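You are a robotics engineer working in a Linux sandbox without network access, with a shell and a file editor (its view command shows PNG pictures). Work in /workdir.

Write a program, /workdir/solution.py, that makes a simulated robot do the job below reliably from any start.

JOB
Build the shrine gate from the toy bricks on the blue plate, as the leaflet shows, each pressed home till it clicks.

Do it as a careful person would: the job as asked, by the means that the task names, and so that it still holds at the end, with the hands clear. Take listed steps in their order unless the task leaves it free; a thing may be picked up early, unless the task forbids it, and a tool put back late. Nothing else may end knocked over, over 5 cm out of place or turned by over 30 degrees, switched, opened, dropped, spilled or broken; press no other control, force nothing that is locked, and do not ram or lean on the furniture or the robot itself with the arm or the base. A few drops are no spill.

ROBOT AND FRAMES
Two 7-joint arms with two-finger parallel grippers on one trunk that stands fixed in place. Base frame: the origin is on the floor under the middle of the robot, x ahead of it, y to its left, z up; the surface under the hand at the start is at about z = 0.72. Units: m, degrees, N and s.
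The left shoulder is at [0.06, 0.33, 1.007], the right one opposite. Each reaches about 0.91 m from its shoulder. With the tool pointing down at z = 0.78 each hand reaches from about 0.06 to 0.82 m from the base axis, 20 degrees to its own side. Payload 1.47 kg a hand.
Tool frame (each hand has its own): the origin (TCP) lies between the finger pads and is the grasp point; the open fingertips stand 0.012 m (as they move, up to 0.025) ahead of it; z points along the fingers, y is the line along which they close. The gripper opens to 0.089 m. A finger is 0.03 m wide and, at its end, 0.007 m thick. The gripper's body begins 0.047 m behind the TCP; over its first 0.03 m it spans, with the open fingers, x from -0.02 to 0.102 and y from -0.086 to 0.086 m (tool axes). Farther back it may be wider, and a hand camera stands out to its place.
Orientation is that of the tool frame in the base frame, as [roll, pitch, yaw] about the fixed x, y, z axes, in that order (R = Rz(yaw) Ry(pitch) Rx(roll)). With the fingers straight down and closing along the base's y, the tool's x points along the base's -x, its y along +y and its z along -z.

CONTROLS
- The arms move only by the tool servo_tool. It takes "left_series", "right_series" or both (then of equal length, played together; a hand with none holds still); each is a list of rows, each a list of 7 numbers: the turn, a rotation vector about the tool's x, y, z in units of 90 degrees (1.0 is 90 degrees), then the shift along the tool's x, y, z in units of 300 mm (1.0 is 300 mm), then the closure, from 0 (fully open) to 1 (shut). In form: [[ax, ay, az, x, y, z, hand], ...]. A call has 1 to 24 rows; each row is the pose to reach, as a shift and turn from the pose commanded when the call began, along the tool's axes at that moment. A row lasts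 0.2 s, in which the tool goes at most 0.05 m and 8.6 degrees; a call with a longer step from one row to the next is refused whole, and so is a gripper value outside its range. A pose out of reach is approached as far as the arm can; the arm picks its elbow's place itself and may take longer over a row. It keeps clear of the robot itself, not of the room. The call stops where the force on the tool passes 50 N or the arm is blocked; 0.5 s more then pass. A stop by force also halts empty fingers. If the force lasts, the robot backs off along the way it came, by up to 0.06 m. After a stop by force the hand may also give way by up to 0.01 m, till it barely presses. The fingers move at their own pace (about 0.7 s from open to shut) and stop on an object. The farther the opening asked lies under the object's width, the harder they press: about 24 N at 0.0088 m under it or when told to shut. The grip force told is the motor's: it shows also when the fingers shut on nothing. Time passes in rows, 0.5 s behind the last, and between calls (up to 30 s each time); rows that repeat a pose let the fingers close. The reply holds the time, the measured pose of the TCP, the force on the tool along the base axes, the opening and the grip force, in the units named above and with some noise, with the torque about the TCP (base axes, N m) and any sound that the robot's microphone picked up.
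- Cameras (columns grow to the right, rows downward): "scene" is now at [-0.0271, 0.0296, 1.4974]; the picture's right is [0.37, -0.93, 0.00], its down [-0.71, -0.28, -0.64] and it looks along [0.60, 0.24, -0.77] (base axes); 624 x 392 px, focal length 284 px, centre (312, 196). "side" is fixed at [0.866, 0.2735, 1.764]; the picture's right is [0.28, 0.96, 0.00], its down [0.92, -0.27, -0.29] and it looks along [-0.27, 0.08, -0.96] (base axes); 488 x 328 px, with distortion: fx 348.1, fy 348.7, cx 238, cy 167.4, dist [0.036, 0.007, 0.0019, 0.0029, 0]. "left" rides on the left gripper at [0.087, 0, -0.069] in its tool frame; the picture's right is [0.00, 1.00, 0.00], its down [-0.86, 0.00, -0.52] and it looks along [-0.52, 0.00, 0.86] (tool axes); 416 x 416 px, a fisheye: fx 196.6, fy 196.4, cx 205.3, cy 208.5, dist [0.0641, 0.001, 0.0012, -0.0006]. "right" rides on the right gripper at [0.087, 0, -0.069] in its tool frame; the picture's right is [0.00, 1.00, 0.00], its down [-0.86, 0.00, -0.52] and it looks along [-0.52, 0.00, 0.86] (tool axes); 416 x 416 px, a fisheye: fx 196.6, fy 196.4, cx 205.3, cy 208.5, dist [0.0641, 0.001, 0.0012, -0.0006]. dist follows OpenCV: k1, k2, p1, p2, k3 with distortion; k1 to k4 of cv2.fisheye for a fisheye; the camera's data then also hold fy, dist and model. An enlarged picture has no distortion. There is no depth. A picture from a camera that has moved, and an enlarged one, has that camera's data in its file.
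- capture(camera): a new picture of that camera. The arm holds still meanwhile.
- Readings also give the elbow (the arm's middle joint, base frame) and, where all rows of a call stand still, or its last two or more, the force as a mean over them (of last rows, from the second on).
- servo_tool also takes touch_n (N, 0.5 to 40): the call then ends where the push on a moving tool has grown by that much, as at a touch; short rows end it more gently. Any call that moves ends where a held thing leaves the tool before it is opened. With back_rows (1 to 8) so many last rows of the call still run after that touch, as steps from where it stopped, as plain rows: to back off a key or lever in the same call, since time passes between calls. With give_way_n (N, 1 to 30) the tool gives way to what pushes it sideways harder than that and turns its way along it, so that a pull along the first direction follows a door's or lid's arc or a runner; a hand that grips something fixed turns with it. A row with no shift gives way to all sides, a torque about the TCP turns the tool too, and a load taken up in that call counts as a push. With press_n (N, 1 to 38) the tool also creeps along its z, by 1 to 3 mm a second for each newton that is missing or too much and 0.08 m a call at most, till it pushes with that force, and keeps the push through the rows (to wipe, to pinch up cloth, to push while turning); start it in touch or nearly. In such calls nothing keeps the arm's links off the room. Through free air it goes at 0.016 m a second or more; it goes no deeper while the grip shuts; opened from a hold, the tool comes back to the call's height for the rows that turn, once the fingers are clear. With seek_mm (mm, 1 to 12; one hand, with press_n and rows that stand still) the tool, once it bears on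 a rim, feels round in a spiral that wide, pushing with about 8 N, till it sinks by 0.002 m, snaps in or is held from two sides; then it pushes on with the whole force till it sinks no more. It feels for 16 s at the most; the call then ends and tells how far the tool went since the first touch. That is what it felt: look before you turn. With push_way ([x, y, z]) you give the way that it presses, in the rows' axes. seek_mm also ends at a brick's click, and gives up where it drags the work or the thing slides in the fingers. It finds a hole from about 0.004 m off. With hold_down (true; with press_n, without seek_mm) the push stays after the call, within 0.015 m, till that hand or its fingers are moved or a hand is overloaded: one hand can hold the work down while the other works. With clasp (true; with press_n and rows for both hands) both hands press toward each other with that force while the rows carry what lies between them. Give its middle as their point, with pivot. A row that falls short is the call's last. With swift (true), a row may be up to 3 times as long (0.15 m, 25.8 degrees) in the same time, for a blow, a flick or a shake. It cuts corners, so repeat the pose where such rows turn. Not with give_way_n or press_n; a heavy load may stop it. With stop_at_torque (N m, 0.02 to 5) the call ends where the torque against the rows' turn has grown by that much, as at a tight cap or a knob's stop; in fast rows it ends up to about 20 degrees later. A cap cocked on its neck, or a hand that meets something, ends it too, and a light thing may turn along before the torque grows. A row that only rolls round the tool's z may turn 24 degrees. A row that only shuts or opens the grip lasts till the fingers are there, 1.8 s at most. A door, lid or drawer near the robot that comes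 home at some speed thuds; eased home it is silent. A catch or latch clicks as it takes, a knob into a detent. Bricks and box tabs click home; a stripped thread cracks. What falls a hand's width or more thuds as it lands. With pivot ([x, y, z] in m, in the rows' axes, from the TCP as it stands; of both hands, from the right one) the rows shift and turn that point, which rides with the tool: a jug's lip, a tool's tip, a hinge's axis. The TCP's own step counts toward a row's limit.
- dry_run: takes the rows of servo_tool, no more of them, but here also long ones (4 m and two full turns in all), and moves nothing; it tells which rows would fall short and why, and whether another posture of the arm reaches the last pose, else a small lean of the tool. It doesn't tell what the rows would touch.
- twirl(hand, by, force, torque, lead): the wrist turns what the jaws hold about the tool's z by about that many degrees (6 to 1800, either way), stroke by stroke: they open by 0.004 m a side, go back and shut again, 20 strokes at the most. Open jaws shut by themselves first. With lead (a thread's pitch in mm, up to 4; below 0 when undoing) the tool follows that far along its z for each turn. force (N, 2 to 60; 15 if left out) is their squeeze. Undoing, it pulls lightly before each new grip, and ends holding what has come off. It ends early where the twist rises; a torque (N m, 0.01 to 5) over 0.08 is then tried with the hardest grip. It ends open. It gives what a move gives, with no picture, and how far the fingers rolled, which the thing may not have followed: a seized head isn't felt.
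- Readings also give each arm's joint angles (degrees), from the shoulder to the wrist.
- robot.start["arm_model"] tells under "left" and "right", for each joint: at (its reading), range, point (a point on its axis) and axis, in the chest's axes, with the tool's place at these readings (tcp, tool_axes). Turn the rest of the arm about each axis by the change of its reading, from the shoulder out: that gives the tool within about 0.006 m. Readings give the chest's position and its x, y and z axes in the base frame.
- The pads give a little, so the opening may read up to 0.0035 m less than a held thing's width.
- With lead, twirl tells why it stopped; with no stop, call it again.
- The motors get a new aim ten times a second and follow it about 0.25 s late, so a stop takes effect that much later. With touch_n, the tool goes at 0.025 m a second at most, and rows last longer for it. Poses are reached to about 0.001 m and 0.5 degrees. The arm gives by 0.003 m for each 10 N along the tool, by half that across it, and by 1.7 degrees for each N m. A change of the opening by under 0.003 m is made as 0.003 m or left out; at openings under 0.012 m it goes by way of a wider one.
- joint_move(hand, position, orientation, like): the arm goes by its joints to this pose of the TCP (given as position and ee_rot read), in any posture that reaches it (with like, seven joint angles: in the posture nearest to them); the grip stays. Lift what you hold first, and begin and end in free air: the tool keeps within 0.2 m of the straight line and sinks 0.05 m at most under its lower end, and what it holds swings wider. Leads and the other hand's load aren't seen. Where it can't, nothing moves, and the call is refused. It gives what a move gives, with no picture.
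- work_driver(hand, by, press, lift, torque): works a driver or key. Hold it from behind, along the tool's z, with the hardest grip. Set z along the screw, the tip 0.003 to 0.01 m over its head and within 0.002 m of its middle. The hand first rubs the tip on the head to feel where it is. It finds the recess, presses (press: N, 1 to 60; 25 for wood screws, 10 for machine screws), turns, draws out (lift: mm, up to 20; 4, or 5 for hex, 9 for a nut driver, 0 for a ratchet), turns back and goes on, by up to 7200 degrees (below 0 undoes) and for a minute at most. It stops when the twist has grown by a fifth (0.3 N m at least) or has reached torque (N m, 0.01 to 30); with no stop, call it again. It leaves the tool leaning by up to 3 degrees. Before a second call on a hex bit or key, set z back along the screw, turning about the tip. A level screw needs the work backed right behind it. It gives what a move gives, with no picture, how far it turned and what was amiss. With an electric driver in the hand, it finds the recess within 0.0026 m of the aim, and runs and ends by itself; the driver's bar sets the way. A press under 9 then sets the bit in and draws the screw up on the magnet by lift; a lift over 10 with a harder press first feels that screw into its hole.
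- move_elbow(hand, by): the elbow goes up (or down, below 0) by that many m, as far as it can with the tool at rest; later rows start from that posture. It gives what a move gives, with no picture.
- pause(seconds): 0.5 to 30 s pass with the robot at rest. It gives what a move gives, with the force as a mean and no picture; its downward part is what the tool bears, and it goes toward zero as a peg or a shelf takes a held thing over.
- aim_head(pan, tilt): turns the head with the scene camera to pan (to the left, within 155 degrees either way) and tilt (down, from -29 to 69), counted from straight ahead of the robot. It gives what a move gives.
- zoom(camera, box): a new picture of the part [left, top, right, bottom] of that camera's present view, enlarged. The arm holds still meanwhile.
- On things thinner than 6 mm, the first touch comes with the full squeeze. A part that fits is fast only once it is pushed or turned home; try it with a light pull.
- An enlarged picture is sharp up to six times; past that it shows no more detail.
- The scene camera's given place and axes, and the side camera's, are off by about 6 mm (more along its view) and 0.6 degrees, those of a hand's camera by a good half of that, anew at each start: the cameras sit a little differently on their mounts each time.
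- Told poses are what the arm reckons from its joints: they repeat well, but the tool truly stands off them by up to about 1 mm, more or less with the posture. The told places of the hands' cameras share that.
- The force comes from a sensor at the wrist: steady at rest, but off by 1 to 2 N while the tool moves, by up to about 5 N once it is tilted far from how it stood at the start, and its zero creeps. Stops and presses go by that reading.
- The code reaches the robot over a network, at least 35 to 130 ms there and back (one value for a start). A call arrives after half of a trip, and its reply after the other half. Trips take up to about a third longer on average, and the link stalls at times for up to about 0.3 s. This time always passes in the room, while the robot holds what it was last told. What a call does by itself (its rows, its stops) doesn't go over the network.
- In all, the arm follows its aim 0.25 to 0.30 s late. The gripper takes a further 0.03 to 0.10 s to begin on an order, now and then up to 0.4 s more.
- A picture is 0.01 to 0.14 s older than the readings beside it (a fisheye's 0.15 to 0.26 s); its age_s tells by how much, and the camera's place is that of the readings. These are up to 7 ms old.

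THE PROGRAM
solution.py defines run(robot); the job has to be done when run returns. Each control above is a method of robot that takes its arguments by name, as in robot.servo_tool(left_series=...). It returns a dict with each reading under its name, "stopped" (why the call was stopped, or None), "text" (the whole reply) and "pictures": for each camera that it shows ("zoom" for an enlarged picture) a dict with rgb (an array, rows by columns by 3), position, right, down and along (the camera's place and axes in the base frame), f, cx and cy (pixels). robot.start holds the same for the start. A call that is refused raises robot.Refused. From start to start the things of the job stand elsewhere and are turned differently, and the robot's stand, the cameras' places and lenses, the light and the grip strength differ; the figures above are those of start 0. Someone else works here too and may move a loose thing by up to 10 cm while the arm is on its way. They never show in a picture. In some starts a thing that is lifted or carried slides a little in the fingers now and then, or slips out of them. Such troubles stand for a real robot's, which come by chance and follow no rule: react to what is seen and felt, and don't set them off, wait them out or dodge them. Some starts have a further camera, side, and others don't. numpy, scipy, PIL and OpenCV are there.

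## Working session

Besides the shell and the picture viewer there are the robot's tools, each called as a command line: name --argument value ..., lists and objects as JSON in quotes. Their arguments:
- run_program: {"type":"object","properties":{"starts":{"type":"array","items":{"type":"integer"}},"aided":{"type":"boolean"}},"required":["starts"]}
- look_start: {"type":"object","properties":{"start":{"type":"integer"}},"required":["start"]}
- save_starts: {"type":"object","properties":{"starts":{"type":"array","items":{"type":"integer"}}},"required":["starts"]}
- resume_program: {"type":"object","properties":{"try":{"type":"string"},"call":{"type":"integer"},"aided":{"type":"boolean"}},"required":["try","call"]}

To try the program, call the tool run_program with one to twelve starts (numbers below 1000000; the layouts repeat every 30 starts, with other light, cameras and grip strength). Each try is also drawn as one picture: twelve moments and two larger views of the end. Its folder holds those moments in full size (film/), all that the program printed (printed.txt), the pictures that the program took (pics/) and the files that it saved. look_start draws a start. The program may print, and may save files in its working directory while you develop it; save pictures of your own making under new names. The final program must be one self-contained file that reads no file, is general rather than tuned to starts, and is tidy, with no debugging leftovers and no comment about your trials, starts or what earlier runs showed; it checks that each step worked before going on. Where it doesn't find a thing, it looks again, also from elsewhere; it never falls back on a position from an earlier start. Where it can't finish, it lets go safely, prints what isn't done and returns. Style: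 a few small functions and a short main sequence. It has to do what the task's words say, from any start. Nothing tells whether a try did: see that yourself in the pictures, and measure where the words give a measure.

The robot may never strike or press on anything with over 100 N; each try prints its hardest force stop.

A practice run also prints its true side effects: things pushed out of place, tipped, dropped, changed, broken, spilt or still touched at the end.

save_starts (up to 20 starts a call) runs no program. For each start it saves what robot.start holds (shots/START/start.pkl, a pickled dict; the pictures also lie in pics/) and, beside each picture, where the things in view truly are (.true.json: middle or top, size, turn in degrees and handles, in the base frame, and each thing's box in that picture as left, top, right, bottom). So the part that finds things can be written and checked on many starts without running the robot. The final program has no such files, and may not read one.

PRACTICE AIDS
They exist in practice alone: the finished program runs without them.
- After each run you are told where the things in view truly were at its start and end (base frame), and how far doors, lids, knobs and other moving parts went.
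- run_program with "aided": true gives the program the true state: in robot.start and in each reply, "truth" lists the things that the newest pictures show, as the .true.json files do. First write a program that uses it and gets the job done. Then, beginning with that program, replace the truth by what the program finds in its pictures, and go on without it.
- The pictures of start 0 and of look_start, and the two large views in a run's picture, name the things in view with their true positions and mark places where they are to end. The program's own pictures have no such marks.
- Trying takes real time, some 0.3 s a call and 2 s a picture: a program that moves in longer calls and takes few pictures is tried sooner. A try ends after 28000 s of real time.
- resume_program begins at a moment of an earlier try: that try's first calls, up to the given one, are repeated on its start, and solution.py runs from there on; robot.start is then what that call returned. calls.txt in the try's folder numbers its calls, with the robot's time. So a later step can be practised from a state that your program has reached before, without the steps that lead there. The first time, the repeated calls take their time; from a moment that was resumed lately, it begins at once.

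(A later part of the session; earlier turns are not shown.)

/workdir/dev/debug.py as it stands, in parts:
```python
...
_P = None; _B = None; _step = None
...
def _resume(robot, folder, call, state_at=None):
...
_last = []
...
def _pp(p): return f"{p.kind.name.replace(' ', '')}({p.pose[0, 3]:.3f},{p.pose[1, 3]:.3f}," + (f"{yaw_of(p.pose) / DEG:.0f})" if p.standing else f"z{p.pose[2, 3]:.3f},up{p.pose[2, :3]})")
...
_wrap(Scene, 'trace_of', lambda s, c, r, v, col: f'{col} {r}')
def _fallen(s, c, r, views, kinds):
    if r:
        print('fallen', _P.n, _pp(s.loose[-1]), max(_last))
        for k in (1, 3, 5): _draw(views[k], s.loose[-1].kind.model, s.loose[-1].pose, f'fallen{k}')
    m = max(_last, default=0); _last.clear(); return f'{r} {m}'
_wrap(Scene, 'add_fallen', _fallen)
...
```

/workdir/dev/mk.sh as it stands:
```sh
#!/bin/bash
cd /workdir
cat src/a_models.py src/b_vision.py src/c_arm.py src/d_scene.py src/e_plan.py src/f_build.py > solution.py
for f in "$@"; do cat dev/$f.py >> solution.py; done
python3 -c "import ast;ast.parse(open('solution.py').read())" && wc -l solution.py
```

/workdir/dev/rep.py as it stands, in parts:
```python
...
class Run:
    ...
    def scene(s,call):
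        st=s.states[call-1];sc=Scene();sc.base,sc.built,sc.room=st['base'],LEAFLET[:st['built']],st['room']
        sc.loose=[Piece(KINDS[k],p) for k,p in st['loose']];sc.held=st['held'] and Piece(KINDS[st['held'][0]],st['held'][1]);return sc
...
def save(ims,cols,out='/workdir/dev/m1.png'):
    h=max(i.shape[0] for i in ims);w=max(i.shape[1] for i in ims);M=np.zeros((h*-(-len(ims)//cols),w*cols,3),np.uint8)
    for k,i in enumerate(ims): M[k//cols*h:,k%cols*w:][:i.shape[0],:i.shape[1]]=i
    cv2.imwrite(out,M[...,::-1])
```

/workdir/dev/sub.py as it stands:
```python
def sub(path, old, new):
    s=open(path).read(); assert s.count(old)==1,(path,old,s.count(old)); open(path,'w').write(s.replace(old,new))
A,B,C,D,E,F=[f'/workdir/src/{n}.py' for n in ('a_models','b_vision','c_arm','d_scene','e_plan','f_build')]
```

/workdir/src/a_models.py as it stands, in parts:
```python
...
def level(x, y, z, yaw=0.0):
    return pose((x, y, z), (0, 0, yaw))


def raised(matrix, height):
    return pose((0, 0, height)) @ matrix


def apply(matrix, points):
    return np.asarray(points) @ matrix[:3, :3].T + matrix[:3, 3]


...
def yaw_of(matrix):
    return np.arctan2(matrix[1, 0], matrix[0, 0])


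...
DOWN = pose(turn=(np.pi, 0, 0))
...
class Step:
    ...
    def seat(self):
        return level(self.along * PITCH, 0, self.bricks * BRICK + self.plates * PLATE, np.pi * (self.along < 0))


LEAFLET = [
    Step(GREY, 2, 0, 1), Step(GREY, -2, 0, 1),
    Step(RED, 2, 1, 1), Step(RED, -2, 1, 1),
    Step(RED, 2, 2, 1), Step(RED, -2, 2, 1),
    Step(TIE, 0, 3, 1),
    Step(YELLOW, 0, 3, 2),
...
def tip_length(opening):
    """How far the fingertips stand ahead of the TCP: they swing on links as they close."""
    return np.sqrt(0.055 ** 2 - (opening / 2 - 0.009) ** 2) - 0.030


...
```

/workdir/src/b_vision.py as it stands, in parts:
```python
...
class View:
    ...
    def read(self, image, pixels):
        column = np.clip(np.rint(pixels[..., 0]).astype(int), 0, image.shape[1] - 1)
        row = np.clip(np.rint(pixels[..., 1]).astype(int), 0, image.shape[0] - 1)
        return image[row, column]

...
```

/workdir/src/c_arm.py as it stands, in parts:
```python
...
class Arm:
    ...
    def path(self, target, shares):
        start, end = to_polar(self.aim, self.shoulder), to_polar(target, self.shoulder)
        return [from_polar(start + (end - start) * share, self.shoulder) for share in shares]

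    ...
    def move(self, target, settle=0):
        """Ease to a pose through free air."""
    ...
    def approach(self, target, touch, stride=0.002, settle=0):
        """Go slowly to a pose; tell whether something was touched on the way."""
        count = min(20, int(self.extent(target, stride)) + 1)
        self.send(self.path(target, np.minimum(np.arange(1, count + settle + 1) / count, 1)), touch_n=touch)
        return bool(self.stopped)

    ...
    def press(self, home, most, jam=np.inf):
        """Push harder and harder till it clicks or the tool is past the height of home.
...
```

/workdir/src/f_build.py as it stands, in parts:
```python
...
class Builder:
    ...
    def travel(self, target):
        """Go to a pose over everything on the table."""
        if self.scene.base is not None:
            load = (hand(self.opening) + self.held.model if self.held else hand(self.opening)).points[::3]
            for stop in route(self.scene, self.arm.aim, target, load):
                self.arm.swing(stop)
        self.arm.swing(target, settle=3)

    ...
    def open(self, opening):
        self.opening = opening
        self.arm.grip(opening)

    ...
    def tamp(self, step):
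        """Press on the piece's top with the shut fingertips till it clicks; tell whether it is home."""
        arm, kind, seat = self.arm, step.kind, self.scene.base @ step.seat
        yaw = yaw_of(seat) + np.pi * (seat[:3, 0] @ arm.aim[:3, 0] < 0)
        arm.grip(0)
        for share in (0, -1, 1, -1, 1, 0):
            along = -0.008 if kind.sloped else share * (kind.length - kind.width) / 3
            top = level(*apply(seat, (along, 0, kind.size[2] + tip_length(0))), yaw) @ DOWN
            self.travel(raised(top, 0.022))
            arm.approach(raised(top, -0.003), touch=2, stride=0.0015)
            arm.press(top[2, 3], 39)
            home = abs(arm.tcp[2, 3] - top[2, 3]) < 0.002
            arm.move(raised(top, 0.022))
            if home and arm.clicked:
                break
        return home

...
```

```bash
cd /workdir; python3 - <<'E'
s=open('dev/debug.py').read()
s=s.replace("print('fallen', _P.n, _pp(s.loose[-1]), max(_last))","print('fallen', _P.n, _pp(s.loose[-1]), _top())")
s=s.replace("m = max(_last, default=0); _last.clear()","m = _top(); _last.clear()")
s=s.replace("def _fallen(","def _top(): return max([int(str(v).lstrip('P')) for v in _last], default=0)\ndef _fallen(")
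open('dev/debug.py','w').write(s)
E
cat dev/show.sh; . dev/show.sh; show 030_start130 385 475 170
```

```text
show () 
{ 
    awk -v a=$2 -v b=$3 '{ if (match($0,/^\[[0-9]+/)) n=substr($0,2,RLENGTH-1)+0; if (n>=a && n<=b) print }' runs/$1/dbg.txt | cut -c1-${4:-190}
}
[386 639s]     2 z=0.8568  F [0.3, 0.7, 0.8] w 0.0  the force on the tool 
[387 640s]     L z=0.8568  F [0.1, 0.2, 5.2] w 0.0  
[388 641s]     L z=0.8567  F [0.5, 0.8, 10.1] w 0.0  
[389 642s]     L z=0.8566  F [-0.4, 0.0, 16.4] w 0.0  
[390 643s]     L z=0.8566  F [0.3, 0.8, 21.0] w 0.0  
[391 644s]     L z=0.8565  F [-1.4, 0.8, 27.0] w 0.0  
[392 645s]     L z=0.8565  F [-0.3, 0.5, 28.7] w 0.0  
[393 646s]     L z=0.8564  F [-1.9, 0.2, 31.7] w 0.0  
[394 647s]     L z=0.8564  F [-2.5, 0.6, 35.6] w 0.0  
[395 648s]     L z=0.8564  F [-1.5, 0.8, 36.6] w 0.0  
[396 649s]     L z=0.8563  F [-0.6, 0.4, 38.7] w 0.0  
[397 650s]     L z=0.8566  F [0.5, 0.4, 0.3] w 0.0  
[400 657s]     2 z=0.8570  F [0.4, 0.7, 0.6] w 0.0  the force on the tool 
[401 658s]     L z=0.8570  F [0.4, 0.2, 5.4] w 0.0  
[402 659s]     L z=0.8569  F [-0.9, 0.5, 10.9] w 0.0  
[403 660s]     L z=0.8568  F [-0.5, 0.4, 16.9] w 0.0  
[404 661s]     L z=0.8567  F [-1.5, 0.0, 22.1] w 0.0  
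[405 662s]     L z=0.8567  F [-2.5, 0.5, 27.4] w 0.0  
[406 663s]     L z=0.8567  F [-1.7, -0.3, 29.5] w 0.0  
[407 664s]     L z=0.8566  F [-2.2, 0.3, 33.5] w 0.0  
[408 665s]     L z=0.8566  F [-1.0, -0.3, 34.3] w 0.0  
[409 666s]     L z=0.8566  F [-2.6, -0.2, 37.3] w 0.0  
[410 667s]     L z=0.8566  F [-2.1, 0.3, 39.7] w 0.0  
[411 668s]     L z=0.8568  F [0.6, 0.5, 0.6] w 0.0  
[414 676s]     2 z=0.8568  F [0.7, 0.7, 0.8] w 0.0  the force on the tool 
[415 676s]     L z=0.8567  F [-0.8, 0.8, 5.5] w 0.0  
[416 678s]     L z=0.8567  F [1.1, 0.6, 9.5] w 0.0  
[417 678s]     L z=0.8566  F [-1.3, 0.9, 16.7] w 0.0  
[418 680s]     L z=0.8565  F [-1.8, 0.1, 22.0] w 0.0  
[419 680s]     L z=0.8565  F [-1.4, 1.0, 26.5] w 0.0  
[420 682s]     L z=0.8565  F [-1.2, 0.3, 30.4] w 0.0  
[421 682s]     L z=0.8564  F [-2.0, 0.2, 31.9] w 0.0  
[422 684s]     L z=0.8564  F [-2.6, 0.5, 35.7] w 0.0  
[423 685s]     L z=0.8564  F [-2.4, 0.7, 38.2] w 0.0  
[424 686s]     L z=0.8568  F [0.3, 0.5, 0.4] w 0.0  
[427 692s]     2 z=0.8568  F [0.2, 0.6, 0.6] w 0.0  the force on the tool 
[428 694s]     L z=0.8568  F [-0.2, 1.1, 5.7] w 0.0  
[429 694s]     L z=0.8567  F [1.0, 1.0, 10.0] w 0.0  
[430 696s]     L z=0.8567  F [-1.1, 1.4, 16.9] w 0.0  
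[431 696s]     L z=0.8566  F [-1.9, 0.8, 22.2] w 0.0  
[432 698s]     L z=0.8566  F [-1.3, 0.6, 26.7] w 0.0  
[433 699s]     L z=0.8565  F [-1.5, 0.8, 30.7] w 0.0  
[434 700s]     L z=0.8565  F [-3.1, 0.7, 33.8] w 0.0  
[435 701s]     L z=0.8565  F [-2.6, 0.1, 35.9] w 0.0  
[436 702s]     L z=0.8565  F [-3.7, 0.1, 37.6] w 0.0  
[437 703s]     L z=0.8565  F [-2.5, 0.6, 39.6] w 0.0  
[438 704s]     L z=0.8568  F [0.1, 0.3, 0.8] w 0.0  
tamp 10 439 True clicks False False
[439 705s] tamp True [] cpu 0.6
[439 705s] ==== STEP 11 black 2x4 brick
[439 705s] PICK black2x4brick(0.627,0.185,124) polar [584.84 -14.35 750.67 -41.81   0.     0.  ] open 0.042
[440 706s]      z=0.8796  F [0.3, 0.7, 0.1] w 0.0416  
[446 719s]     4 z=0.7502  F [0.4, 0.7, 0.0] w 0.0416  
[447 720s]      z=0.7503  F [0.5, 0.7, 0.2] w 0.0316  
[448 721s] pick w 0.0316 [88, 'P89'] cpu 0.4
[452 727s] sight held [-0.19  0.39  0.99  0.01 -0.31 -0.11] base [-0.71  4.44  0.    0.    0.    0.25] [76, 'P78', 93, 62, 52, 44, 33, 75, 'P75'] cpu 1.6
[454 734s]     3 z=0.8639 off [0.4  2.84 3.91] tilt [-0.11  0.  ] yaw 0.2 F [0.4, 0.5, 0.7] w 0.0316  the force on the tool 
[455 735s]     L z=0.8639 off [0.34 3.08 3.91] tilt [-0.21  0.1 ] yaw 0.2 F [-0.5, 0.9, 5.8] w 0.0316  
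[457 738s] feel_height rise -0.29 [] cpu 0.0
[459 738s] sight held [-0.08 -0.45 -0.    0.01 -0.16  0.  ] base [ 0.06  0.01  0.    0.    0.   -0.05] [70, 'P71', 92, 76, 'P77'] cpu 2.8
[461 743s]     2 z=0.8645 off [-0.44 -0.39  4.8 ] tilt [0.13 0.22] yaw -0.3 F [0.2, 0.5, 0.4] w 0.0316  the force on the tool 
[462 744s]     L z=0.8644 off [-0.24 -0.26  4.7 ] tilt [0.13 0.02] yaw -0.3 F [0.1, -0.2, 5.1] w 0.0316  
[463 745s]     L z=0.8641 off [-0.21 -0.38  4.4 ] tilt [-0.27  0.02] yaw -0.2 F [-0.7, -0.4, 10.4] w 0.0316  
[464 746s]     L z=0.8618 off [-0.16  0.33  2.1 ] tilt [-0.27  0.02] yaw -0.3 F [0.7, 0.3, 13.4] w 0.0316  
[465 747s]     L z=0.8603 off [-0.32  0.31  0.6 ] tilt [-0.17  0.22] yaw -0.2 F [-0.2, 0.6, 19.6] w 0.0316  
[466 748s]     L z=0.8600 off [-0.35  0.27  0.3 ] tilt [-0.27 -0.08] yaw -0.3 F [-2.2, 0.0, 27.3] w 0.0316  
[467 749s]     L z=0.8592 off [-0.27  0.52 -0.5 ] tilt [-0.27  0.02] yaw -0.3 F [-1.5, 0.4, 28.8] w 0.0316  click, click
[468 750s]     L z=0.8594 off [ 0.77 -0.26 -0.3 ] tilt [-0.07  0.12] yaw -0.2 F [-0.2, 0.6, 1.0] w 0.0316  
[468 750s] press_on True [] cpu 0.0
[469 751s]      z=0.8591  F [0.4, 0.6, 0.1] w 0.0424  
[470 752s] ==== STEP 12 black 2x3 slope
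[470 752s] PICK black2x3slope(0.708,0.207,-75) polar [656.64 -10.3  748.67 -64.73   0.     0.  ] open 0.042
[471 753s]      z=0.9046  F [0.5, 0.6, 0.0] w 0.0424  
```

```bash
cd /workdir; . dev/show.sh; show 030_start130 335 386 170; grep -c click runs/030_start130/dbg.txt; grep -h "click" runs/030_start130/dbg.txt | sed 's/off.*F/F/' | cut -c1-130
```

```text
[336 569s] sight held [ 0.09  0.26  4.38 -0.   -0.43  0.02] base [-0.08  0.22  0.    0.    0.   -0.1 ] [80, 'P81', 86, 44, 39, 43, 40, 88, 'P89'] cpu 1.4
[338 576s]     3 z=0.8491 off [-0.35  2.43  4.42] tilt [ 0.33 -0.1 ] yaw -0.1 F [0.1, 0.6, 0.7] w 0.0316  the force on the tool 
[339 577s]     L z=0.8492 off [-0.47  2.76  4.52] tilt [0.33 0.  ] yaw 0.2 F [0.1, 0.0, 5.6] w 0.0316  
[341 580s] feel_height rise 0.32 [] cpu 0.0
[343 580s] sight held [-0.27  0.01 -0.01 -0.   -0.16  0.03] base [0.1  0.02 0.   0.   0.   0.01] [83, 'P84', 87, 85, 'P85'] cpu 2.5
[345 586s]     2 z=0.8486 off [-0.29 -0.08  3.6 ] tilt [-0.11  0.2 ] yaw 0.1 F [0.7, 0.7, 0.6] w 0.0316  the force on the tool 
[346 586s]     L z=0.8483 off [-0.31 -0.07  3.31] tilt [0.09 0.2 ] yaw 0.1 F [1.7, 0.5, 5.5] w 0.0316  
[347 588s]     L z=0.8482 off [-0.31 -0.07  3.21] tilt [0.09 0.2 ] yaw 0.1 F [1.1, 1.0, 10.3] w 0.0316  
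[348 589s]     L z=0.8478 off [ 0.04 -0.24  2.81] tilt [0.19 0.21] yaw 0.1 F [0.5, 0.5, 15.2] w 0.0316  
[349 590s]     L z=0.8476 off [ 0.01 -0.29  2.6 ] tilt [0.09 0.1 ] yaw 0.1 F [0.2, 1.1, 22.0] w 0.0316  
[350 591s]     L z=0.8475 off [ 0.06 -0.31  2.51] tilt [-0.01  0.3 ] yaw 0.1 F [-0.8, 0.7, 27.1] w 0.0316  
[351 592s]     L z=0.8474 off [ 0.06 -0.31  2.41] tilt [-0.01  0.3 ] yaw 0.1 F [-0.4, 1.0, 29.6] w 0.0316  
[352 593s]     L z=0.8473 off [ 0.03 -0.42  2.31] tilt [-0.11  0.3 ] yaw 0.1 F [-2.2, 0.9, 32.8] w 0.0316  
[353 594s]     L z=0.8473 off [-0.11  0.3   2.3 ] tilt [-0.11  0.1 ] yaw 0.2 F [0.7, 0.4, 0.1] w 0.0316  
[353 594s] press_on True [] cpu 0.0
[354 595s]      z=0.8473  F [0.5, 0.5, 0.3] w 0.0424  
[356 597s]      z=0.8926  F [0.5, 0.5, 0.0] w 0.0  
[358 602s]     2 z=0.8592  F [-0.1, 0.4, 0.7] w 0.0  the force on the tool 
[359 603s]     L z=0.8592  F [0.1, -0.1, 5.3] w 0.0  
[360 604s]     L z=0.8591  F [-0.9, 0.1, 10.9] w 0.0  
[361 605s]     L z=0.8590  F [-0.4, -0.1, 17.0] w 0.0  
[362 606s]     L z=0.8587  F [-0.1, -0.5, 21.1] w 0.0  
[363 608s]     L z=0.8589  F [0.9, 0.2, 26.0] w 0.0  
[364 608s]     L z=0.8588  F [1.3, -0.1, 28.5] w 0.0  
[365 610s]     L z=0.8587  F [1.7, 0.2, 31.0] w 0.0  
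[366 610s]     L z=0.8567  F [0.6, 0.3, 31.6] w 0.0  
[367 612s]     L z=0.8567  F [-0.5, 0.5, 36.8] w 0.0  
[368 612s]     L z=0.8566  F [0.1, 0.8, 39.0] w 0.0  
[369 614s]     L z=0.8570  F [0.2, 0.8, 0.5] w 0.0  
[372 621s]     2 z=0.8571  F [0.4, 0.5, 0.5] w 0.0  the force on the tool 
[373 622s]     L z=0.8569  F [2.0, 0.4, 4.4] w 0.0  
[374 623s]     L z=0.8569  F [-1.1, 0.6, 10.7] w 0.0  
[375 624s]     L z=0.8568  F [-0.9, 0.5, 16.8] w 0.0  
[376 625s]     L z=0.8567  F [-1.5, -0.2, 21.9] w 0.0  
[377 626s]     L z=0.8566  F [-0.7, 0.0, 26.7] w 0.0  
[378 627s]     L z=0.8566  F [-2.7, -0.1, 31.3] w 0.0  
[379 628s]     L z=0.8566  F [-3.1, 0.2, 33.8] w 0.0  
[380 629s]     L z=0.8566  F [-1.6, -0.3, 36.0] w 0.0  
[381 630s]     L z=0.8565  F [-2.5, -0.3, 37.4] w 0.0  
[382 631s]     L z=0.8565  F [-3.9, 0.1, 41.7] w 0.0  
[383 632s]     L z=0.8569  F [0.6, 0.3, 0.6] w 0.0  
[386 639s]     2 z=0.8568  F [0.3, 0.7, 0.8] w 0.0  the force on the tool 
14
[68 148s]     L z=0.7570 F [1.7, 0.2, 12.9] w 0.0316  click
[92 186s]     L z=0.7563 F [2.4, 0.3, 12.5] w 0.0316  click
[129 259s]     L z=0.7757 F [1.3, 0.0, 13.7] w 0.0316  click
[156 295s]     L z=0.7761 F [2.2, 0.4, 11.9] w 0.0316  click
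[184 336s]     L z=0.7953 F [2.1, 0.2, 12.3] w 0.0316  click
[211 377s]     L z=0.7962 F [1.8, 0.2, 12.4] w 0.0316  click
[239 417s]     L z=0.8083 F [-1.5, 0.4, 27.1] w 0.0316  click
[267 461s]     L z=0.8246 F [2.2, 0.3, 11.9] w 0.0316  click
[295 505s]     L z=0.8264 F [0.5, 1.0, 12.7] w 0.0316  click
[321 546s]     L z=0.8215 F [0.9, 0.7, 13.3] w 0.0316  click
tamp 10 439 True clicks False False
[467 749s]     L z=0.8592 F [-1.5, 0.4, 28.8] w 0.0316  click, click
[495 796s]     L z=0.8578 F [1.4, 0.8, 12.1] w 0.0316  click
[524 845s]     L z=0.8579 F [-0.6, 0.4, 21.8] w 0.0316  click
```

```bash
cd /workdir; cat dev/tamps.py | head -30; for r in runs/030_start1{20,26,27,28,29,31,32}; do echo $r; n=$(grep -m1 '^tamp 10' $r/dbg.txt | awk '{print $3}'); awk -v a=$((n-7)) -v b=$n '{ if (match($0,/^\[[0-9]+/)) k=substr($0,2,RLENGTH-1)+0; if (k>=a && k<=b && $0 ~ / L /) print }' $r/dbg.txt | cut -c1-100; done
```

```text
from rep import *
import glob,os
for d in sorted(sum([glob.glob('/workdir/runs/'+a) for a in sys.argv[1:]],[])):
    R=Run(os.path.basename(d));line='';last=None
    for i,(n,k,r) in enumerate(R.log):
        st=R.states[i]
        if n!='servo_tool' or not st or st['base'] is None or st['built']>13: continue
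        step=LEAFLET[st['built']];seat=st['base']@step.seat
        if st['held'] is None and r['left_gripper_width']<.002 and st['closure']>.99:
            p=apply(inv(seat),T(r)[:3,3])-(0,0,step.kind.size[2]+tip_length(0))
            if abs(p[2])>.008 or abs(p[1])>.01: continue
            if k.get('touch_n')==2: line+=f"\n   s{st['built']} x{p[0]*1e3:.0f} y{p[1]*1e3:.1f}:"
            if r['left_force'][2]>28 or r.get('heard') or k.get('touch_n'): line+=f" {r['left_force'][2]:.0f}@{p[2]*1e3:.1f}{r.get('heard') or ''}"
    print(os.path.basename(d),line)
runs/030_start120
[344 572s]     L z=0.8599  F [-0.7, 0.5, 19.5] w 0.0  
[345 573s]     L z=0.8599  F [-1.0, -0.2, 24.2] w 0.0  
[346 574s]     L z=0.8599  F [-0.6, 0.3, 27.6] w 0.0  
[347 575s]     L z=0.8599  F [-2.6, 0.3, 30.6] w 0.0  
[348 576s]     L z=0.8598  F [-2.4, 0.6, 32.5] w 0.0  
[349 577s]     L z=0.8571  F [0.8, 0.2, 31.2] w 0.0  click
[350 578s]     L z=0.8571  F [0.3, 0.3, 0.2] w 0.0  
runs/030_start126
[356 611s]     L z=0.8598  F [-1.4, 0.5, 20.7] w 0.0  
[357 612s]     L z=0.8598  F [-2.6, -0.2, 25.6] w 0.0  
[358 613s]     L z=0.8597  F [-3.0, -0.1, 29.4] w 0.0  
[359 614s]     L z=0.8597  F [-2.3, 0.4, 31.4] w 0.0  
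[360 615s]     L z=0.8596  F [-1.6, 0.7, 33.5] w 0.0  
[361 616s]     L z=0.8571  F [-1.1, -0.6, 5.0] w 0.0  the force on the tool click
[362 617s]     L z=0.8573  F [0.6, -0.8, 2.8] w 0.0  
runs/030_start127
[402 666s]     L z=0.8568  F [-2.4, 0.8, 26.8] w 0.0  
[403 667s]     L z=0.8568  F [-2.8, 0.2, 30.6] w 0.0  
[404 668s]     L z=0.8568  F [-1.8, 0.4, 31.3] w 0.0  
[405 669s]     L z=0.8567  F [-2.9, 0.4, 34.7] w 0.0  
[406 670s]     L z=0.8567  F [-3.0, 0.9, 37.3] w 0.0  
[407 671s]     L z=0.8567  F [-2.6, 0.4, 39.1] w 0.0  
[408 672s]     L z=0.8570  F [-0.7, 0.0, 0.3] w 0.0  click
runs/030_start128
[360 606s]     L z=0.8602  F [-1.8, 1.0, 22.9] w 0.0  
[361 607s]     L z=0.8602  F [-0.2, 0.8, 26.6] w 0.0  
[362 608s]     L z=0.8600  F [-1.7, 0.8, 31.3] w 0.0  
[363 609s]     L z=0.8600  F [-1.9, 1.6, 34.1] w 0.0  
[364 610s]     L z=0.8600  F [-0.6, 1.6, 34.7] w 0.0  
[365 611s]     L z=0.8572  F [0.1, 0.4, 33.8] w 0.0  click
[366 612s]     L z=0.8574  F [0.0, 0.1, 1.0] w 0.0  
runs/030_start129
[403 663s]     L z=0.8611  F [-1.7, 0.7, 17.5] w 0.0  
[404 664s]     L z=0.8609  F [-0.3, 0.8, 21.6] w 0.0  
[405 665s]     L z=0.8609  F [-1.6, 0.1, 27.4] w 0.0  
[406 666s]     L z=0.8609  F [-0.9, 0.3, 29.3] w 0.0  
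[407 667s]     L z=0.8609  F [-0.6, 0.3, 31.8] w 0.0  
[408 668s]     L z=0.8583  F [0.1, 0.6, 31.6] w 0.0  click
[409 669s]     L z=0.8585  F [0.2, -0.4, 0.4] w 0.0  
runs/030_start131
[331 532s]     L z=0.8603  F [-1.2, -0.2, 20.8] w 0.0  
[332 533s]     L z=0.8603  F [-2.4, 0.1, 25.5] w 0.0  
[333 534s]     L z=0.8603  F [-1.2, -0.6, 27.7] w 0.0  
[334 535s]     L z=0.8603  F [-1.5, -0.1, 31.2] w 0.0  
[335 536s]     L z=0.8602  F [-2.3, -0.3, 32.8] w 0.0  
[336 537s]     L z=0.8575  F [0.0, 0.1, 31.8] w 0.0  click
[337 538s]     L z=0.8577  F [-1.0, 0.1, 1.2] w 0.0  
runs/030_start132
[394 641s]     L z=0.8577  F [-0.9, -0.2, 2.3] w 0.0  
[398 649s]     L z=0.8576  F [0.3, -0.2, 5.4] w 0.0  
[399 650s]     L z=0.8575  F [-1.1, 0.4, 10.5] w 0.0  click
[400 651s]     L z=0.8576  F [-0.2, 0.6, 0.7] w 0.0  
```

```bash
cd /workdir; grep -l "clicks False False\|click, click" runs/*/dbg.txt; grep -h "click, click" runs/*/dbg.txt | sed 's/off.*F/F/' | cut -c1-120 | head -20; python3 - <<'E'
import pickle
s,log,st=pickle.load(open('runs/030_start130/log.pkl','rb'))
for i in (365,366,466):
    print(log[i][2]['text'][-600:].replace('\n',' | '));print()
E
```

```text
runs/020_start1/dbg.txt
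runs/023_start9/dbg.txt
runs/024_start13/dbg.txt
runs/025_start109/dbg.txt
runs/030_start130/dbg.txt
[391 630s]     L z=0.8591 F [-0.2, -0.4, 20.9] w 0.0315  click, click
[425 647s]     L z=0.8589 F [0.1, 1.3, 21.6] w 0.0317  click, click
[467 749s]     L z=0.8592 F [-1.5, 0.4, 28.8] w 0.0316  click, click
ft_joint angles: [14.3, 30.0, -18.4, 96.6, 11.1, 55.0, 77.7] | left_elbow: [0.248, 0.2991, 1.2359] | right_position: [0.5784, -0.3851, 1.0804] | right_ee_rot: [180.0, 0.0, 134.4] | right_force: [-0.3, -0.6, -0.6] | right_moment: [0.09, -0.05, 0.01] | right_gripper_width: 0.0888 | right_grip_force: 0.1 | right_joint angles: [1.0, 9.0, -7.9, 87.6, 1.2, 83.6, -141.3] | right_elbow: [0.157, -0.335, 1.288] | left joints allow a turn about the tool's z of: [290.0, -120.0] | chest position: [-0.0007, -0.0004, 1.0068] | chest axes: [[1.0, 0.0, 0.0007], [0.0, 1.0, 0.0004], [-0.0007, -0.0004, 1.0]] | head pan, tilt: [23.7, 50.3]

left_joint angles: [14.2, 30.1, -18.3, 96.4, 11.3, 55.1, 77.6] | left_elbow: [0.2479, 0.3, 1.2352] | right_position: [0.5783, -0.3851, 1.0805] | right_ee_rot: [180.0, 0.0, 134.4] | right_force: [-0.3, -0.6, -0.3] | right_moment: [0.09, -0.06, 0.01] | right_gripper_width: 0.0888 | right_grip_force: 0.1 | right_joint angles: [1.0, 9.0, -7.9, 87.6, 1.2, 83.6, -141.3] | right_elbow: [0.157, -0.335, 1.288] | left joints allow a turn about the tool's z of: [290.0, -120.0] | chest position: [-0.0009, -0.0005, 1.0068] | chest axes: [[1.0, 0.0, 0.0008], [0.0, 1.0, 0.0004], [-0.0008, -0.0004, 1.0]] | head pan, tilt: [23.7, 50.3]

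11.4, 28.1, 12.1, 98.1, -6.7, 54.6, -90.9] | left_elbow: [0.242, 0.3559, 1.241] | right_position: [0.5785, -0.3852, 1.0803] | right_ee_rot: [180.0, 0.0, 134.4] | right_force: [-0.6, -0.1, -0.5] | right_moment: [0.02, -0.11, 0.0] | right_gripper_width: 0.0888 | right_grip_force: 0.0 | right_joint angles: [1.0, 9.0, -7.8, 87.6, 1.2, 83.6, -141.3] | right_elbow: [0.157, -0.335, 1.288] | left joints allow a turn about the tool's z of: [110.0, -300.0] | chest position: [-0.0007, -0.0004, 1.0072] | chest axes: [[1.0, 0.0, 0.0007], [0.0, 1.0, 0.0003], [-0.0007, -0.0003, 1.0]] | head pan, tilt: [23.7, 50.3] | heard: click, click
```

```bash
cd /workdir; for r in 020_start1 023_start9 024_start13 025_start109; do echo == $r; grep -n "click" runs/$r/dbg.txt | sed 's/off.*F/F/' | cut -c1-110 | tail -6; done; cat dev/heard.py
```

```text
== 020_start1
167:[255 439s]     L z=0.8211 F [1.5, -0.3, 9.9] w 0.0315  click
199:[301 509s]     L z=0.8212 F [1.0, 0.0, 10.8] w 0.0315  click
253:tamp 10 368 True clicks 0 -1
269:[391 630s]     L z=0.8591 F [-0.2, -0.4, 20.9] w 0.0315  click, click
285:[415 668s]     L z=0.8576 F [0.5, -0.9, 8.9] w 0.0315  click
309:[453 728s]     L z=0.8571 F [1.7, -0.7, 11.5] w 0.0315  click
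== 023_start9
166:[249 480s]     L z=0.7760 F [1.6, -0.7, 12.3] w 0.0315  click
182:[272 516s]     L z=0.7947 F [1.9, -1.0, 11.9] w 0.0315  click
212:[321 605s]     L z=0.7960 F [1.1, -0.8, 12.6] w 0.0315  click
275:[434 878s]     L z=0.8085 F [-1.0, -0.4, 19.3] w 0.0315  click
302:[471 931s]     L z=0.8375  F [-0.5, -1.0, 12.1] w 0.0  click
304:tamp 7 473 True clicks False True
== 024_start13
173:[265 423s]     L z=0.8208 F [1.6, 0.9, 11.7] w 0.0317  click
191:[293 467s]     L z=0.8211 F [0.9, 1.0, 12.0] w 0.0317  click
277:tamp 10 398 True clicks False False
295:[425 647s]     L z=0.8589 F [0.1, 1.3, 21.6] w 0.0317  click, click
314:[454 694s]     L z=0.8576 F [-0.7, 1.3, 21.1] w 0.0317  click
340:[497 765s]     L z=0.8573 F [0.9, 0.9, 11.7] w 0.0317  click
== 025_start109
456:tamp 11 634 False clicks False False
458:Setback: the black 2x4 brick has not clicked home.
540:[756 1356s]     L z=0.8762  F [-1.7, 0.0, 31.4] w 0.0  click
542:tamp 11 758 True clicks False True
558:[783 1403s]     L z=0.8567 F [-0.1, -0.6, 13.1] w 0.0317  click
584:[823 1473s]     L z=0.8574 F [0.7, 0.2, 13.3] w 0.0317  click
import pickle,sys
for name in sys.argv[1:]:
    start,log,states=pickle.load(open(f'/workdir/runs/{name}/log.pkl','rb'))
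    print(name,' '.join(f"{i+1}:s{states[i]['built']}:{r['heard']}" for i,(n,k,r) in enumerate(log) if r.get('heard')))
```

```bash
cd /workdir; cat dev/x_tamp.py; cat dev/x_elb.py; sed -n 365,372p runs/030_start130/calls.txt | cut -c1-150; python3 dev/tamps.py '030_*' '027_*' 2>/dev/null || (cd dev; python3 tamps.py '030_*')
```

```text
_bi = Builder.build_in
def _bi2(s, step):
    _bi(s, step)
    if step.kind in (TIE, LINTEL, RIDGE, SLOPE, YELLOW):
        s.tamp(step); s.arm.move(raised(s.arm.aim, 0.02))
Builder.build_in = _bi2

def _run(robot):
    b = _resume(robot, 'runs/027_start109', 69)
    s0 = Arm.note
    def note(s, r):
        s0(s, r); print(_P.n, _P.log[-1][0][:6], (to_polar(s.tcp) * _PU).round(), np.round(s.elbow, 2), 'dz %.3f' % (forearm(s.tcp)[0, 2] - s.elbow[2]), np.round(r['left_joint angles'][2:]), r['time'])
    Arm.note = note
    b.put_down(); b.overview()
365 609.5 s servo_tool
366 610.5 s servo_tool
367 611.5 s servo_tool
368 612.5 s servo_tool
369 613.6 s servo_tool
370 614.6 s servo_tool
371 616.4 s servo_tool
372 620.6 s servo_tool
027_start104 
   s10 x-0 y-0.2: 1@4.3 30@4.0 33@1.3click
027_start107 
   s10 x0 y0.0: 0@2.0 30@-0.7click
027_start109 
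   s10 x-0 y0.1: 1@2.8 34@2.5 36@-0.5click
027_start122 
   s10 x0 y-0.0: 1@3.1 31@2.9 33@0.0click
027_start123 
   s10 x0 y-0.0: 0@3.1 30@2.8 32@0.0click
027_start124 
   s10 x0 y-0.2: 1@1.9 31@1.3 33@-0.8 41@-0.8
   s10 x-32 y0.1: 1@-0.4 30@-0.7 36@-0.8click
027_start143 
   s10 x-0 y-0.2: 1@2.9 34@2.6 1@0.1click
027_start145 
   s10 x-0 y-0.1: 1@2.9 31@2.6 2@-0.1click
027_start146 
   s10 x-0 y-0.4: 0@3.8 32@3.6 34@1.0click
027_start147 
   s13 x-8 y0.2: 1@1.2 5@0.7click
027_start148 
   s10 x-0 y0.4: 0@2.1 31@1.7 2@-0.7click
   s11 x-0 y-0.5: 0@3.4 30@3.1 35@3.0 40@3.0
   s11 x-11 y-0.1: 0@3.4 35@-1.2click
027_start149 
   s10 x-0 y-0.0: 0@3.4 32@3.2 34@0.3click
030_start120 
   s10 x-0 y-0.2: 0@2.8 31@2.6 32@2.5 31@-0.2click
030_start121 
030_start125 
030_start126 
   s10 x-0 y-0.3: 1@2.6 29@2.4 31@2.4 34@2.3 5@-0.2click
030_start127 
   s10 x0 y-0.1: 0@2.3 30@1.9 29@-0.2 35@-0.3 38@-0.4
   s10 x-32 y-0.5: 0@-0.2 31@-0.5 31@-0.5 35@-0.6 37@-0.6 39@-0.6 0@-0.3click
030_start128 
   s10 x-0 y-0.3: 1@3.0 31@2.7 34@2.7 35@2.7 34@-0.1click
030_start129 
   s10 x0 y-0.3: 1@4.0 29@3.6 32@3.6 32@1.0click
030_start130 
   s10 x-0 y-0.7: 1@1.9 28@1.5 31@1.4 32@-0.6 37@-0.6 39@-0.7
   s10 x-32 y-0.4: 0@-0.2 31@-0.7 34@-0.7 36@-0.7 37@-0.8 42@-0.8
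   s10 x32 y-0.4: 1@-0.5 29@-0.8 32@-0.9 36@-0.9 37@-0.9 39@-1.0
   s10 x-32 y-0.1: 1@-0.3 30@-0.6 34@-0.7 34@-0.7 37@-0.7 40@-0.7
   s10 x32 y-0.4: 1@-0.5 30@-0.8 32@-0.9 36@-0.9 38@-0.9
   s10 x0 y0.0: 1@-0.5 31@-0.8 34@-0.8 36@-0.8 38@-0.8 40@-0.8
030_start131 
   s10 x0 y-0.2: 1@3.1 31@3.0 33@2.9 32@0.2click
030_start132 
   s10 x0 y-0.3: 0@3.1 29@2.2 31@2.1 33@2.0 34@0.2 39@0.1
   s10 x-32 y-0.2: 0@0.4 30@0.1 31@0.1 33@0.0 36@0.0 39@-0.1
   s10 x32 y0.2: 1@0.6 30@0.1 32@0.0 35@0.0 37@0.0 39@-0.1
   s10 x-32 y-0.1: 1@0.4 10@0.2click
030_start133 
030_start135 
```

```bash
cd /workdir; cat > dev/x_click.py <<'E'

def _run(robot):
    b = _resume(robot, 'runs/030_start130', 371); arm = b.arm
    step = LEAFLET[10]; seat = b.scene.base @ step.seat; kind = step.kind
    yaw = yaw_of(seat) + np.pi * (seat[:3, 0] @ arm.aim[:3, 0] < 0)
    for x, y, most in _SPOTS:
        top = level(*apply(seat, (x * 1e-3, y * 1e-3, kind.size[2] + tip_length(0))), yaw) @ DOWN
        b.travel(raised(top, 0.022))
        arm.approach(raised(top, -0.003), touch=2, stride=0.0015); z0 = arm.tcp[2, 3] - top[2, 3]; n = _P.n
        arm.press(top[2, 3], most)
        print(x, y, 'z0 %.1f' % (z0 * 1e3), ' '.join(f"{r['left_force'][2]:.0f}@{(r['left_position'][2] - top[2, 3]) * 1e3:.1f}{r.get('heard') or ''}" for _, _, r in _P.log[n:]))
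        arm.move(raised(top, 0.022))
        if arm.clicked: break
_SPOTS = [(0, 9, 30), (0, -9, 30), (-50, 0, 15), (50, 0, 15), (-16, 0, 39), (16, 0, 39), (0, 0, 46)]
E
dev/mk.sh debug x_click
```

```text
1446 solution.py
```

resume_program --try "runs/030_start130" --call 371 --aided true

```text
start 130: the program ran to its end; ended at 629 s after 8 calls; force stops 0; side effects: none; picture: runs/031_start130/film.png
truly, at the start (base frame, m): blue base plate middle [0.647, 0.341, 0.725], turned 86.0 degrees; grey two-by-two brick middle [0.565, 0.564, 0.732], turned -112.0 degrees; grey two-by-two brick middle [0.506, 0.055, 0.732], turned -94.0 degrees; red two-by-two brick middle [0.57, 0.438, 0.732], turned -122.0 degrees; red two-by-two brick middle [0.532, 0.666, 0.732], turned -57.0 degrees; red two-by-two brick middle [0.548, 0.316, 0.732], turned -82.0 degrees; red two-by-two brick middle [0.567, 0.255, 0.732], turned -78.0 degrees; red two-by-eight building plate middle [0.453, 0.162, 0.725], turned -113.0 degrees; yellow two-by-two brick middle [0.51, 0.513, 0.732], turned -101.0 degrees; red two-by-two brick middle [0.729, 0.451, 0.732], turned -79.0 degrees; red two-by-two brick middle [0.702, 0.51, 0.732], turned 89.0 degrees; red two-by-eight brick middle [0.792, 0.175, 0.732], turned 67.0 degrees; black two-by-four brick middle [0.625, 0.184, 0.732], turned -56.0 degrees; black two-by-three sloped brick middle [0.707, 0.206, 0.732], turned -75.0 degrees; black two-by-three sloped brick middle [0.782, 0.539, 0.732], turned 114.0 degrees; leaflet middle [0.342, 0.571, 0.853], turned 92.0 degrees
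truly, at the end (base frame, m): blue base plate middle [0.643, 0.341, 0.725], turned 86.0 degrees; grey two-by-two brick middle [0.645, 0.373, 0.738], turned -94.0 degrees; grey two-by-two brick middle [0.641, 0.309, 0.738], turned -3.0 degrees; red two-by-two brick middle [0.641, 0.309, 0.757], turned -93.0 degrees; red two-by-two brick middle [0.641, 0.309, 0.802], turned 176.0 degrees; red two-by-two brick middle [0.645, 0.373, 0.776], turned -4.0 degrees; red two-by-two brick middle [0.645, 0.373, 0.757], turned -3.0 degrees; red two-by-eight building plate middle [0.643, 0.341, 0.789], turned -94.0 degrees; yellow two-by-two brick middle [0.643, 0.341, 0.802], turned 176.0 degrees; red two-by-two brick middle [0.641, 0.309, 0.777], turned -4.0 degrees; red two-by-two brick middle [0.645, 0.373, 0.802], turned 177.0 degrees; red two-by-eight brick middle [0.643, 0.341, 0.821], turned 87.0 degrees; black two-by-four brick middle [0.625, 0.184, 0.732], turned -56.0 degrees; black two-by-three sloped brick middle [0.707, 0.206, 0.732], turned -75.0 degrees; black two-by-three sloped brick middle [0.657, 0.601, 0.732], turned 144.0 degrees; leaflet middle [0.342, 0.571, 0.853], turned 92.0 degrees
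0 9 z0 0.2 5@0.1 10@0.1 17@-0.1 22@-0.8click 1@-0.7
```

```bash
cd /workdir; python3 - <<'E'
import sys; sys.path.insert(0,'dev')
from sub import *
sub(F,'''        """Press on the piece's top with the shut fingertips till it clicks; tell whether it is home."""
        arm, kind, seat = self.arm, step.kind, self.scene.base @ step.seat
''','''        """Press on the piece's top with the shut fingertips till it clicks; tell whether it is home.

        While it stands high, its ends are pressed in turn; once it is down but has not clicked, its corners.
        """
        arm, kind, seat, home = self.arm, step.kind, self.scene.base @ step.seat, False
''')
sub(F,"for share in (0, -1, 1, -1, 1, 0):","for share, side in ((0, 0), (-1, 1), (1, -1), (-1, -1), (1, 1), (0, 0)):")
sub(F,"(along, 0, kind.size[2] + tip_length(0))","(along, 0.009 * side * home, kind.size[2] + tip_length(0))")
E
sed -i 's/^_SPOTS.*/_SPOTS = [(32, -9, 39), (-32, -9, 39), (-32, 9, 39), (32, 9, 39)]/' dev/x_click.py; dev/mk.sh debug x_click
```

```text
1449 solution.py
```

resume_program --try "runs/030_start130" --call 371 --aided true

```text
start 130: the program ran to its end; ended at 681 s after 47 calls; force stops 0; side effects: none; picture: runs/032_start130/film.png
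truly, at the start (base frame, m): blue base plate middle [0.647, 0.341, 0.725], turned 86.0 degrees; grey two-by-two brick middle [0.565, 0.564, 0.732], turned -112.0 degrees; grey two-by-two brick middle [0.506, 0.055, 0.732], turned -94.0 degrees; red two-by-two brick middle [0.57, 0.438, 0.732], turned -122.0 degrees; red two-by-two brick middle [0.532, 0.666, 0.732], turned -57.0 degrees; red two-by-two brick middle [0.548, 0.316, 0.732], turned -82.0 degrees; red two-by-two brick middle [0.567, 0.255, 0.732], turned -78.0 degrees; red two-by-eight building plate middle [0.453, 0.162, 0.725], turned -113.0 degrees; yellow two-by-two brick middle [0.51, 0.513, 0.732], turned -101.0 degrees; red two-by-two brick middle [0.729, 0.451, 0.732], turned -79.0 degrees; red two-by-two brick middle [0.702, 0.51, 0.732], turned 89.0 degrees; red two-by-eight brick middle [0.792, 0.175, 0.732], turned 67.0 degrees; black two-by-four brick middle [0.625, 0.184, 0.732], turned -56.0 degrees; black two-by-three sloped brick middle [0.707, 0.206, 0.732], turned -75.0 degrees; black two-by-three sloped brick middle [0.782, 0.539, 0.732], turned 114.0 degrees; leaflet middle [0.342, 0.571, 0.853], turned 92.0 degrees
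truly, at the end (base frame, m): blue base plate middle [0.641, 0.341, 0.725], turned 86.0 degrees; grey two-by-two brick middle [0.644, 0.373, 0.738], turned -94.0 degrees; grey two-by-two brick middle [0.639, 0.309, 0.738], turned -4.0 degrees; red two-by-two brick middle [0.639, 0.309, 0.757], turned -94.0 degrees; red two-by-two brick middle [0.639, 0.309, 0.802], turned 176.0 degrees; red two-by-two brick middle [0.644, 0.373, 0.776], turned -4.0 degrees; red two-by-two brick middle [0.644, 0.373, 0.757], turned -4.0 degrees; red two-by-eight building plate middle [0.642, 0.341, 0.789], turned -94.0 degrees; yellow two-by-two brick middle [0.642, 0.341, 0.802], turned 176.0 degrees; red two-by-two brick middle [0.639, 0.309, 0.777], turned -4.0 degrees; red two-by-two brick middle [0.644, 0.373, 0.802], turned 176.0 degrees; red two-by-eight brick middle [0.642, 0.341, 0.822], turned 86.0 degrees; black two-by-four brick middle [0.625, 0.184, 0.732], turned -56.0 degrees; black two-by-three sloped brick middle [0.707, 0.206, 0.732], turned -75.0 degrees; black two-by-three sloped brick middle [0.657, 0.601, 0.732], turned 144.0 degrees; leaflet middle [0.342, 0.571, 0.853], turned 92.0 degrees
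32 -9 z0 -0.4 6@-0.5 11@-0.5 17@-0.6 22@-0.6 26@-0.7 30@-0.7 32@-0.7 35@-0.8 36@-0.8 39@-0.8 1@-0.6
-32 -9 z0 -0.5 5@-0.5 11@-0.6 16@-0.7 22@-0.7 27@-0.8 31@-0.8 31@-0.8 34@-0.9 36@-0.9 39@-0.9 1@-0.6
-32 9 z0 0.2 6@0.1 10@0.1 17@-0.2 22@-0.6 28@-0.6 32@-0.6 34@-0.7 37@-0.7 38@-0.7 1@-0.7
32 9 z0 -0.2 6@-0.2 10@-0.3click 1@-0.2
```

```bash
cd /workdir; python3 - <<'E'
import sys; sys.path.insert(0,'dev')
from sub import *
sub(F,"((0, 0), (-1, 1), (1, -1), (-1, -1), (1, 1), (0, 0))","((0, 0), (-1, 1), (1, 1), (-1, -1), (1, -1), (0, 1), (0, -1))")
import pickle, numpy as np
s,log,st=pickle.load(open('runs/025_start105/log.pkl','rb'))
seen=set();last=None
for i,(n,k,r) in enumerate(log[:200]):
    for o in r.get('truth') or []:
        if o['name']=='leaflet':
            key=(tuple(o['centre']),o['yaw'],o['tilt'])
            if key!=last: print(i+1,'leaflet',key,o['size']); last=key
        if o['name'].startswith(('red two-by-two','yellow')):
            key=(o['name'][:6],tuple(np.round(o['centre'][:2],2)))
            if key not in seen and o['centre'][2]<.74: seen.add(key); print(i+1,o['name'],o['centre'],o['yaw'],o['tilt'])
E
ls runs/030_start135/pics runs/030_start135
```

```text
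1 red two-by-two brick [0.729, 0.624, 0.732] -118.0 0
1 red two-by-two brick [0.534, 0.311, 0.732] -72.0 0
1 red two-by-two brick [0.501, 0.226, 0.732] -120.0 0
1 yellow two-by-two brick [0.555, 0.581, 0.732] -108.0 0
1 red two-by-two brick [0.702, 0.433, 0.732] -109.0 0
1 red two-by-two brick [0.681, 0.519, 0.732] 126.0 0
1 leaflet ((0.37, 0.546, 0.866), 158.0, 4) [0.42, 0.193, 0.265]
10 red two-by-two brick [0.536, 0.438, 0.732] -116.0 0
57 yellow two-by-two brick [0.557, 0.587, 0.732] -111.0 0
57 leaflet ((0.396, 0.676, 0.865), -174.0, 8) [0.42, 0.193, 0.265]
runs/030_start135:
calls.txt
dbg.txt
film
film.png
log.pkl
ov_020_b.jpg
ov_030_b.jpg
pics
printed.txt
solution.py

runs/030_start135/pics:
000_left.json
000_left.png
000_right.json
000_right.png
000_scene.json
000_scene.png
000_side.json
000_side.png
008_left.json
008_left.png
009_zoom.json
009_zoom.png
012_left.json
012_left.png
013_zoom.json
013_zoom.png
015_left.json
015_left.png
016_zoom.json
016_zoom.png
021_zoom.json
021_zoom.png
025_zoom.json
025_zoom.png
029_left.json
029_left.png
030_zoom.json
030_zoom.png
033_left.json
033_left.png
034_zoom.json
034_zoom.png
036_left.json
036_left.png
037_zoom.json
037_zoom.png
```

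```bash
cd /workdir; python3 - <<'E'
from PIL import Image
d='runs/030_start135/pics/'
n=['008_left','012_left','015_left','030_zoom','034_zoom','037_zoom']
W=520
im=Image.new('RGB',(W*3,W*2))
for i,a in enumerate(n): im.paste(Image.open(d+a+'.png').convert('RGB').resize((W,W),Image.LANCZOS),(i%3*W,i//3*W))
im.save('dev/m1.png')
E
cat runs/030_start135/dbg.txt | cut -c1-400
```

```text
[13 23s] find_base [627.04 354.58 720.  ] 83.3 [43] cpu 5.4
[20 44s] calibrate rms 0.41 [-2.87  2.41 -2.65 -0.18  0.08  0.03] [] cpu 0.0
[20 44s] find_base [624.24 356.99 720.  ] 83.3 [47] cpu 4.5
[20 44s] find_pieces red2x2brick(0.533,0.312,109) black2x3slope(0.748,0.508,61) red2x2brick(0.501,0.227,-121) grey2x2brick(0.491,0.140,105) red2x2brick(0.681,0.519,126) black2x3slope(0.717,0.099,-57) red2x2brick(0.702,0.433,72) black2x4brick(0.672,0.204,83) red2x2brick(0.729,0.624,151) red2x8brick(0.813,0.114,83) [60, 64, 47, 33, 57, 56, 54, 31, 52, 55, 53, 56, 37, 63, 59] cpu 7.1
[20 44s] trace_of red [0.57 0.04 0.76] [] cpu 1.5
[30 77s] trace_of red [0.57 0.04 0.76] [] cpu 1.5
[30 77s] end; cpu 41
```

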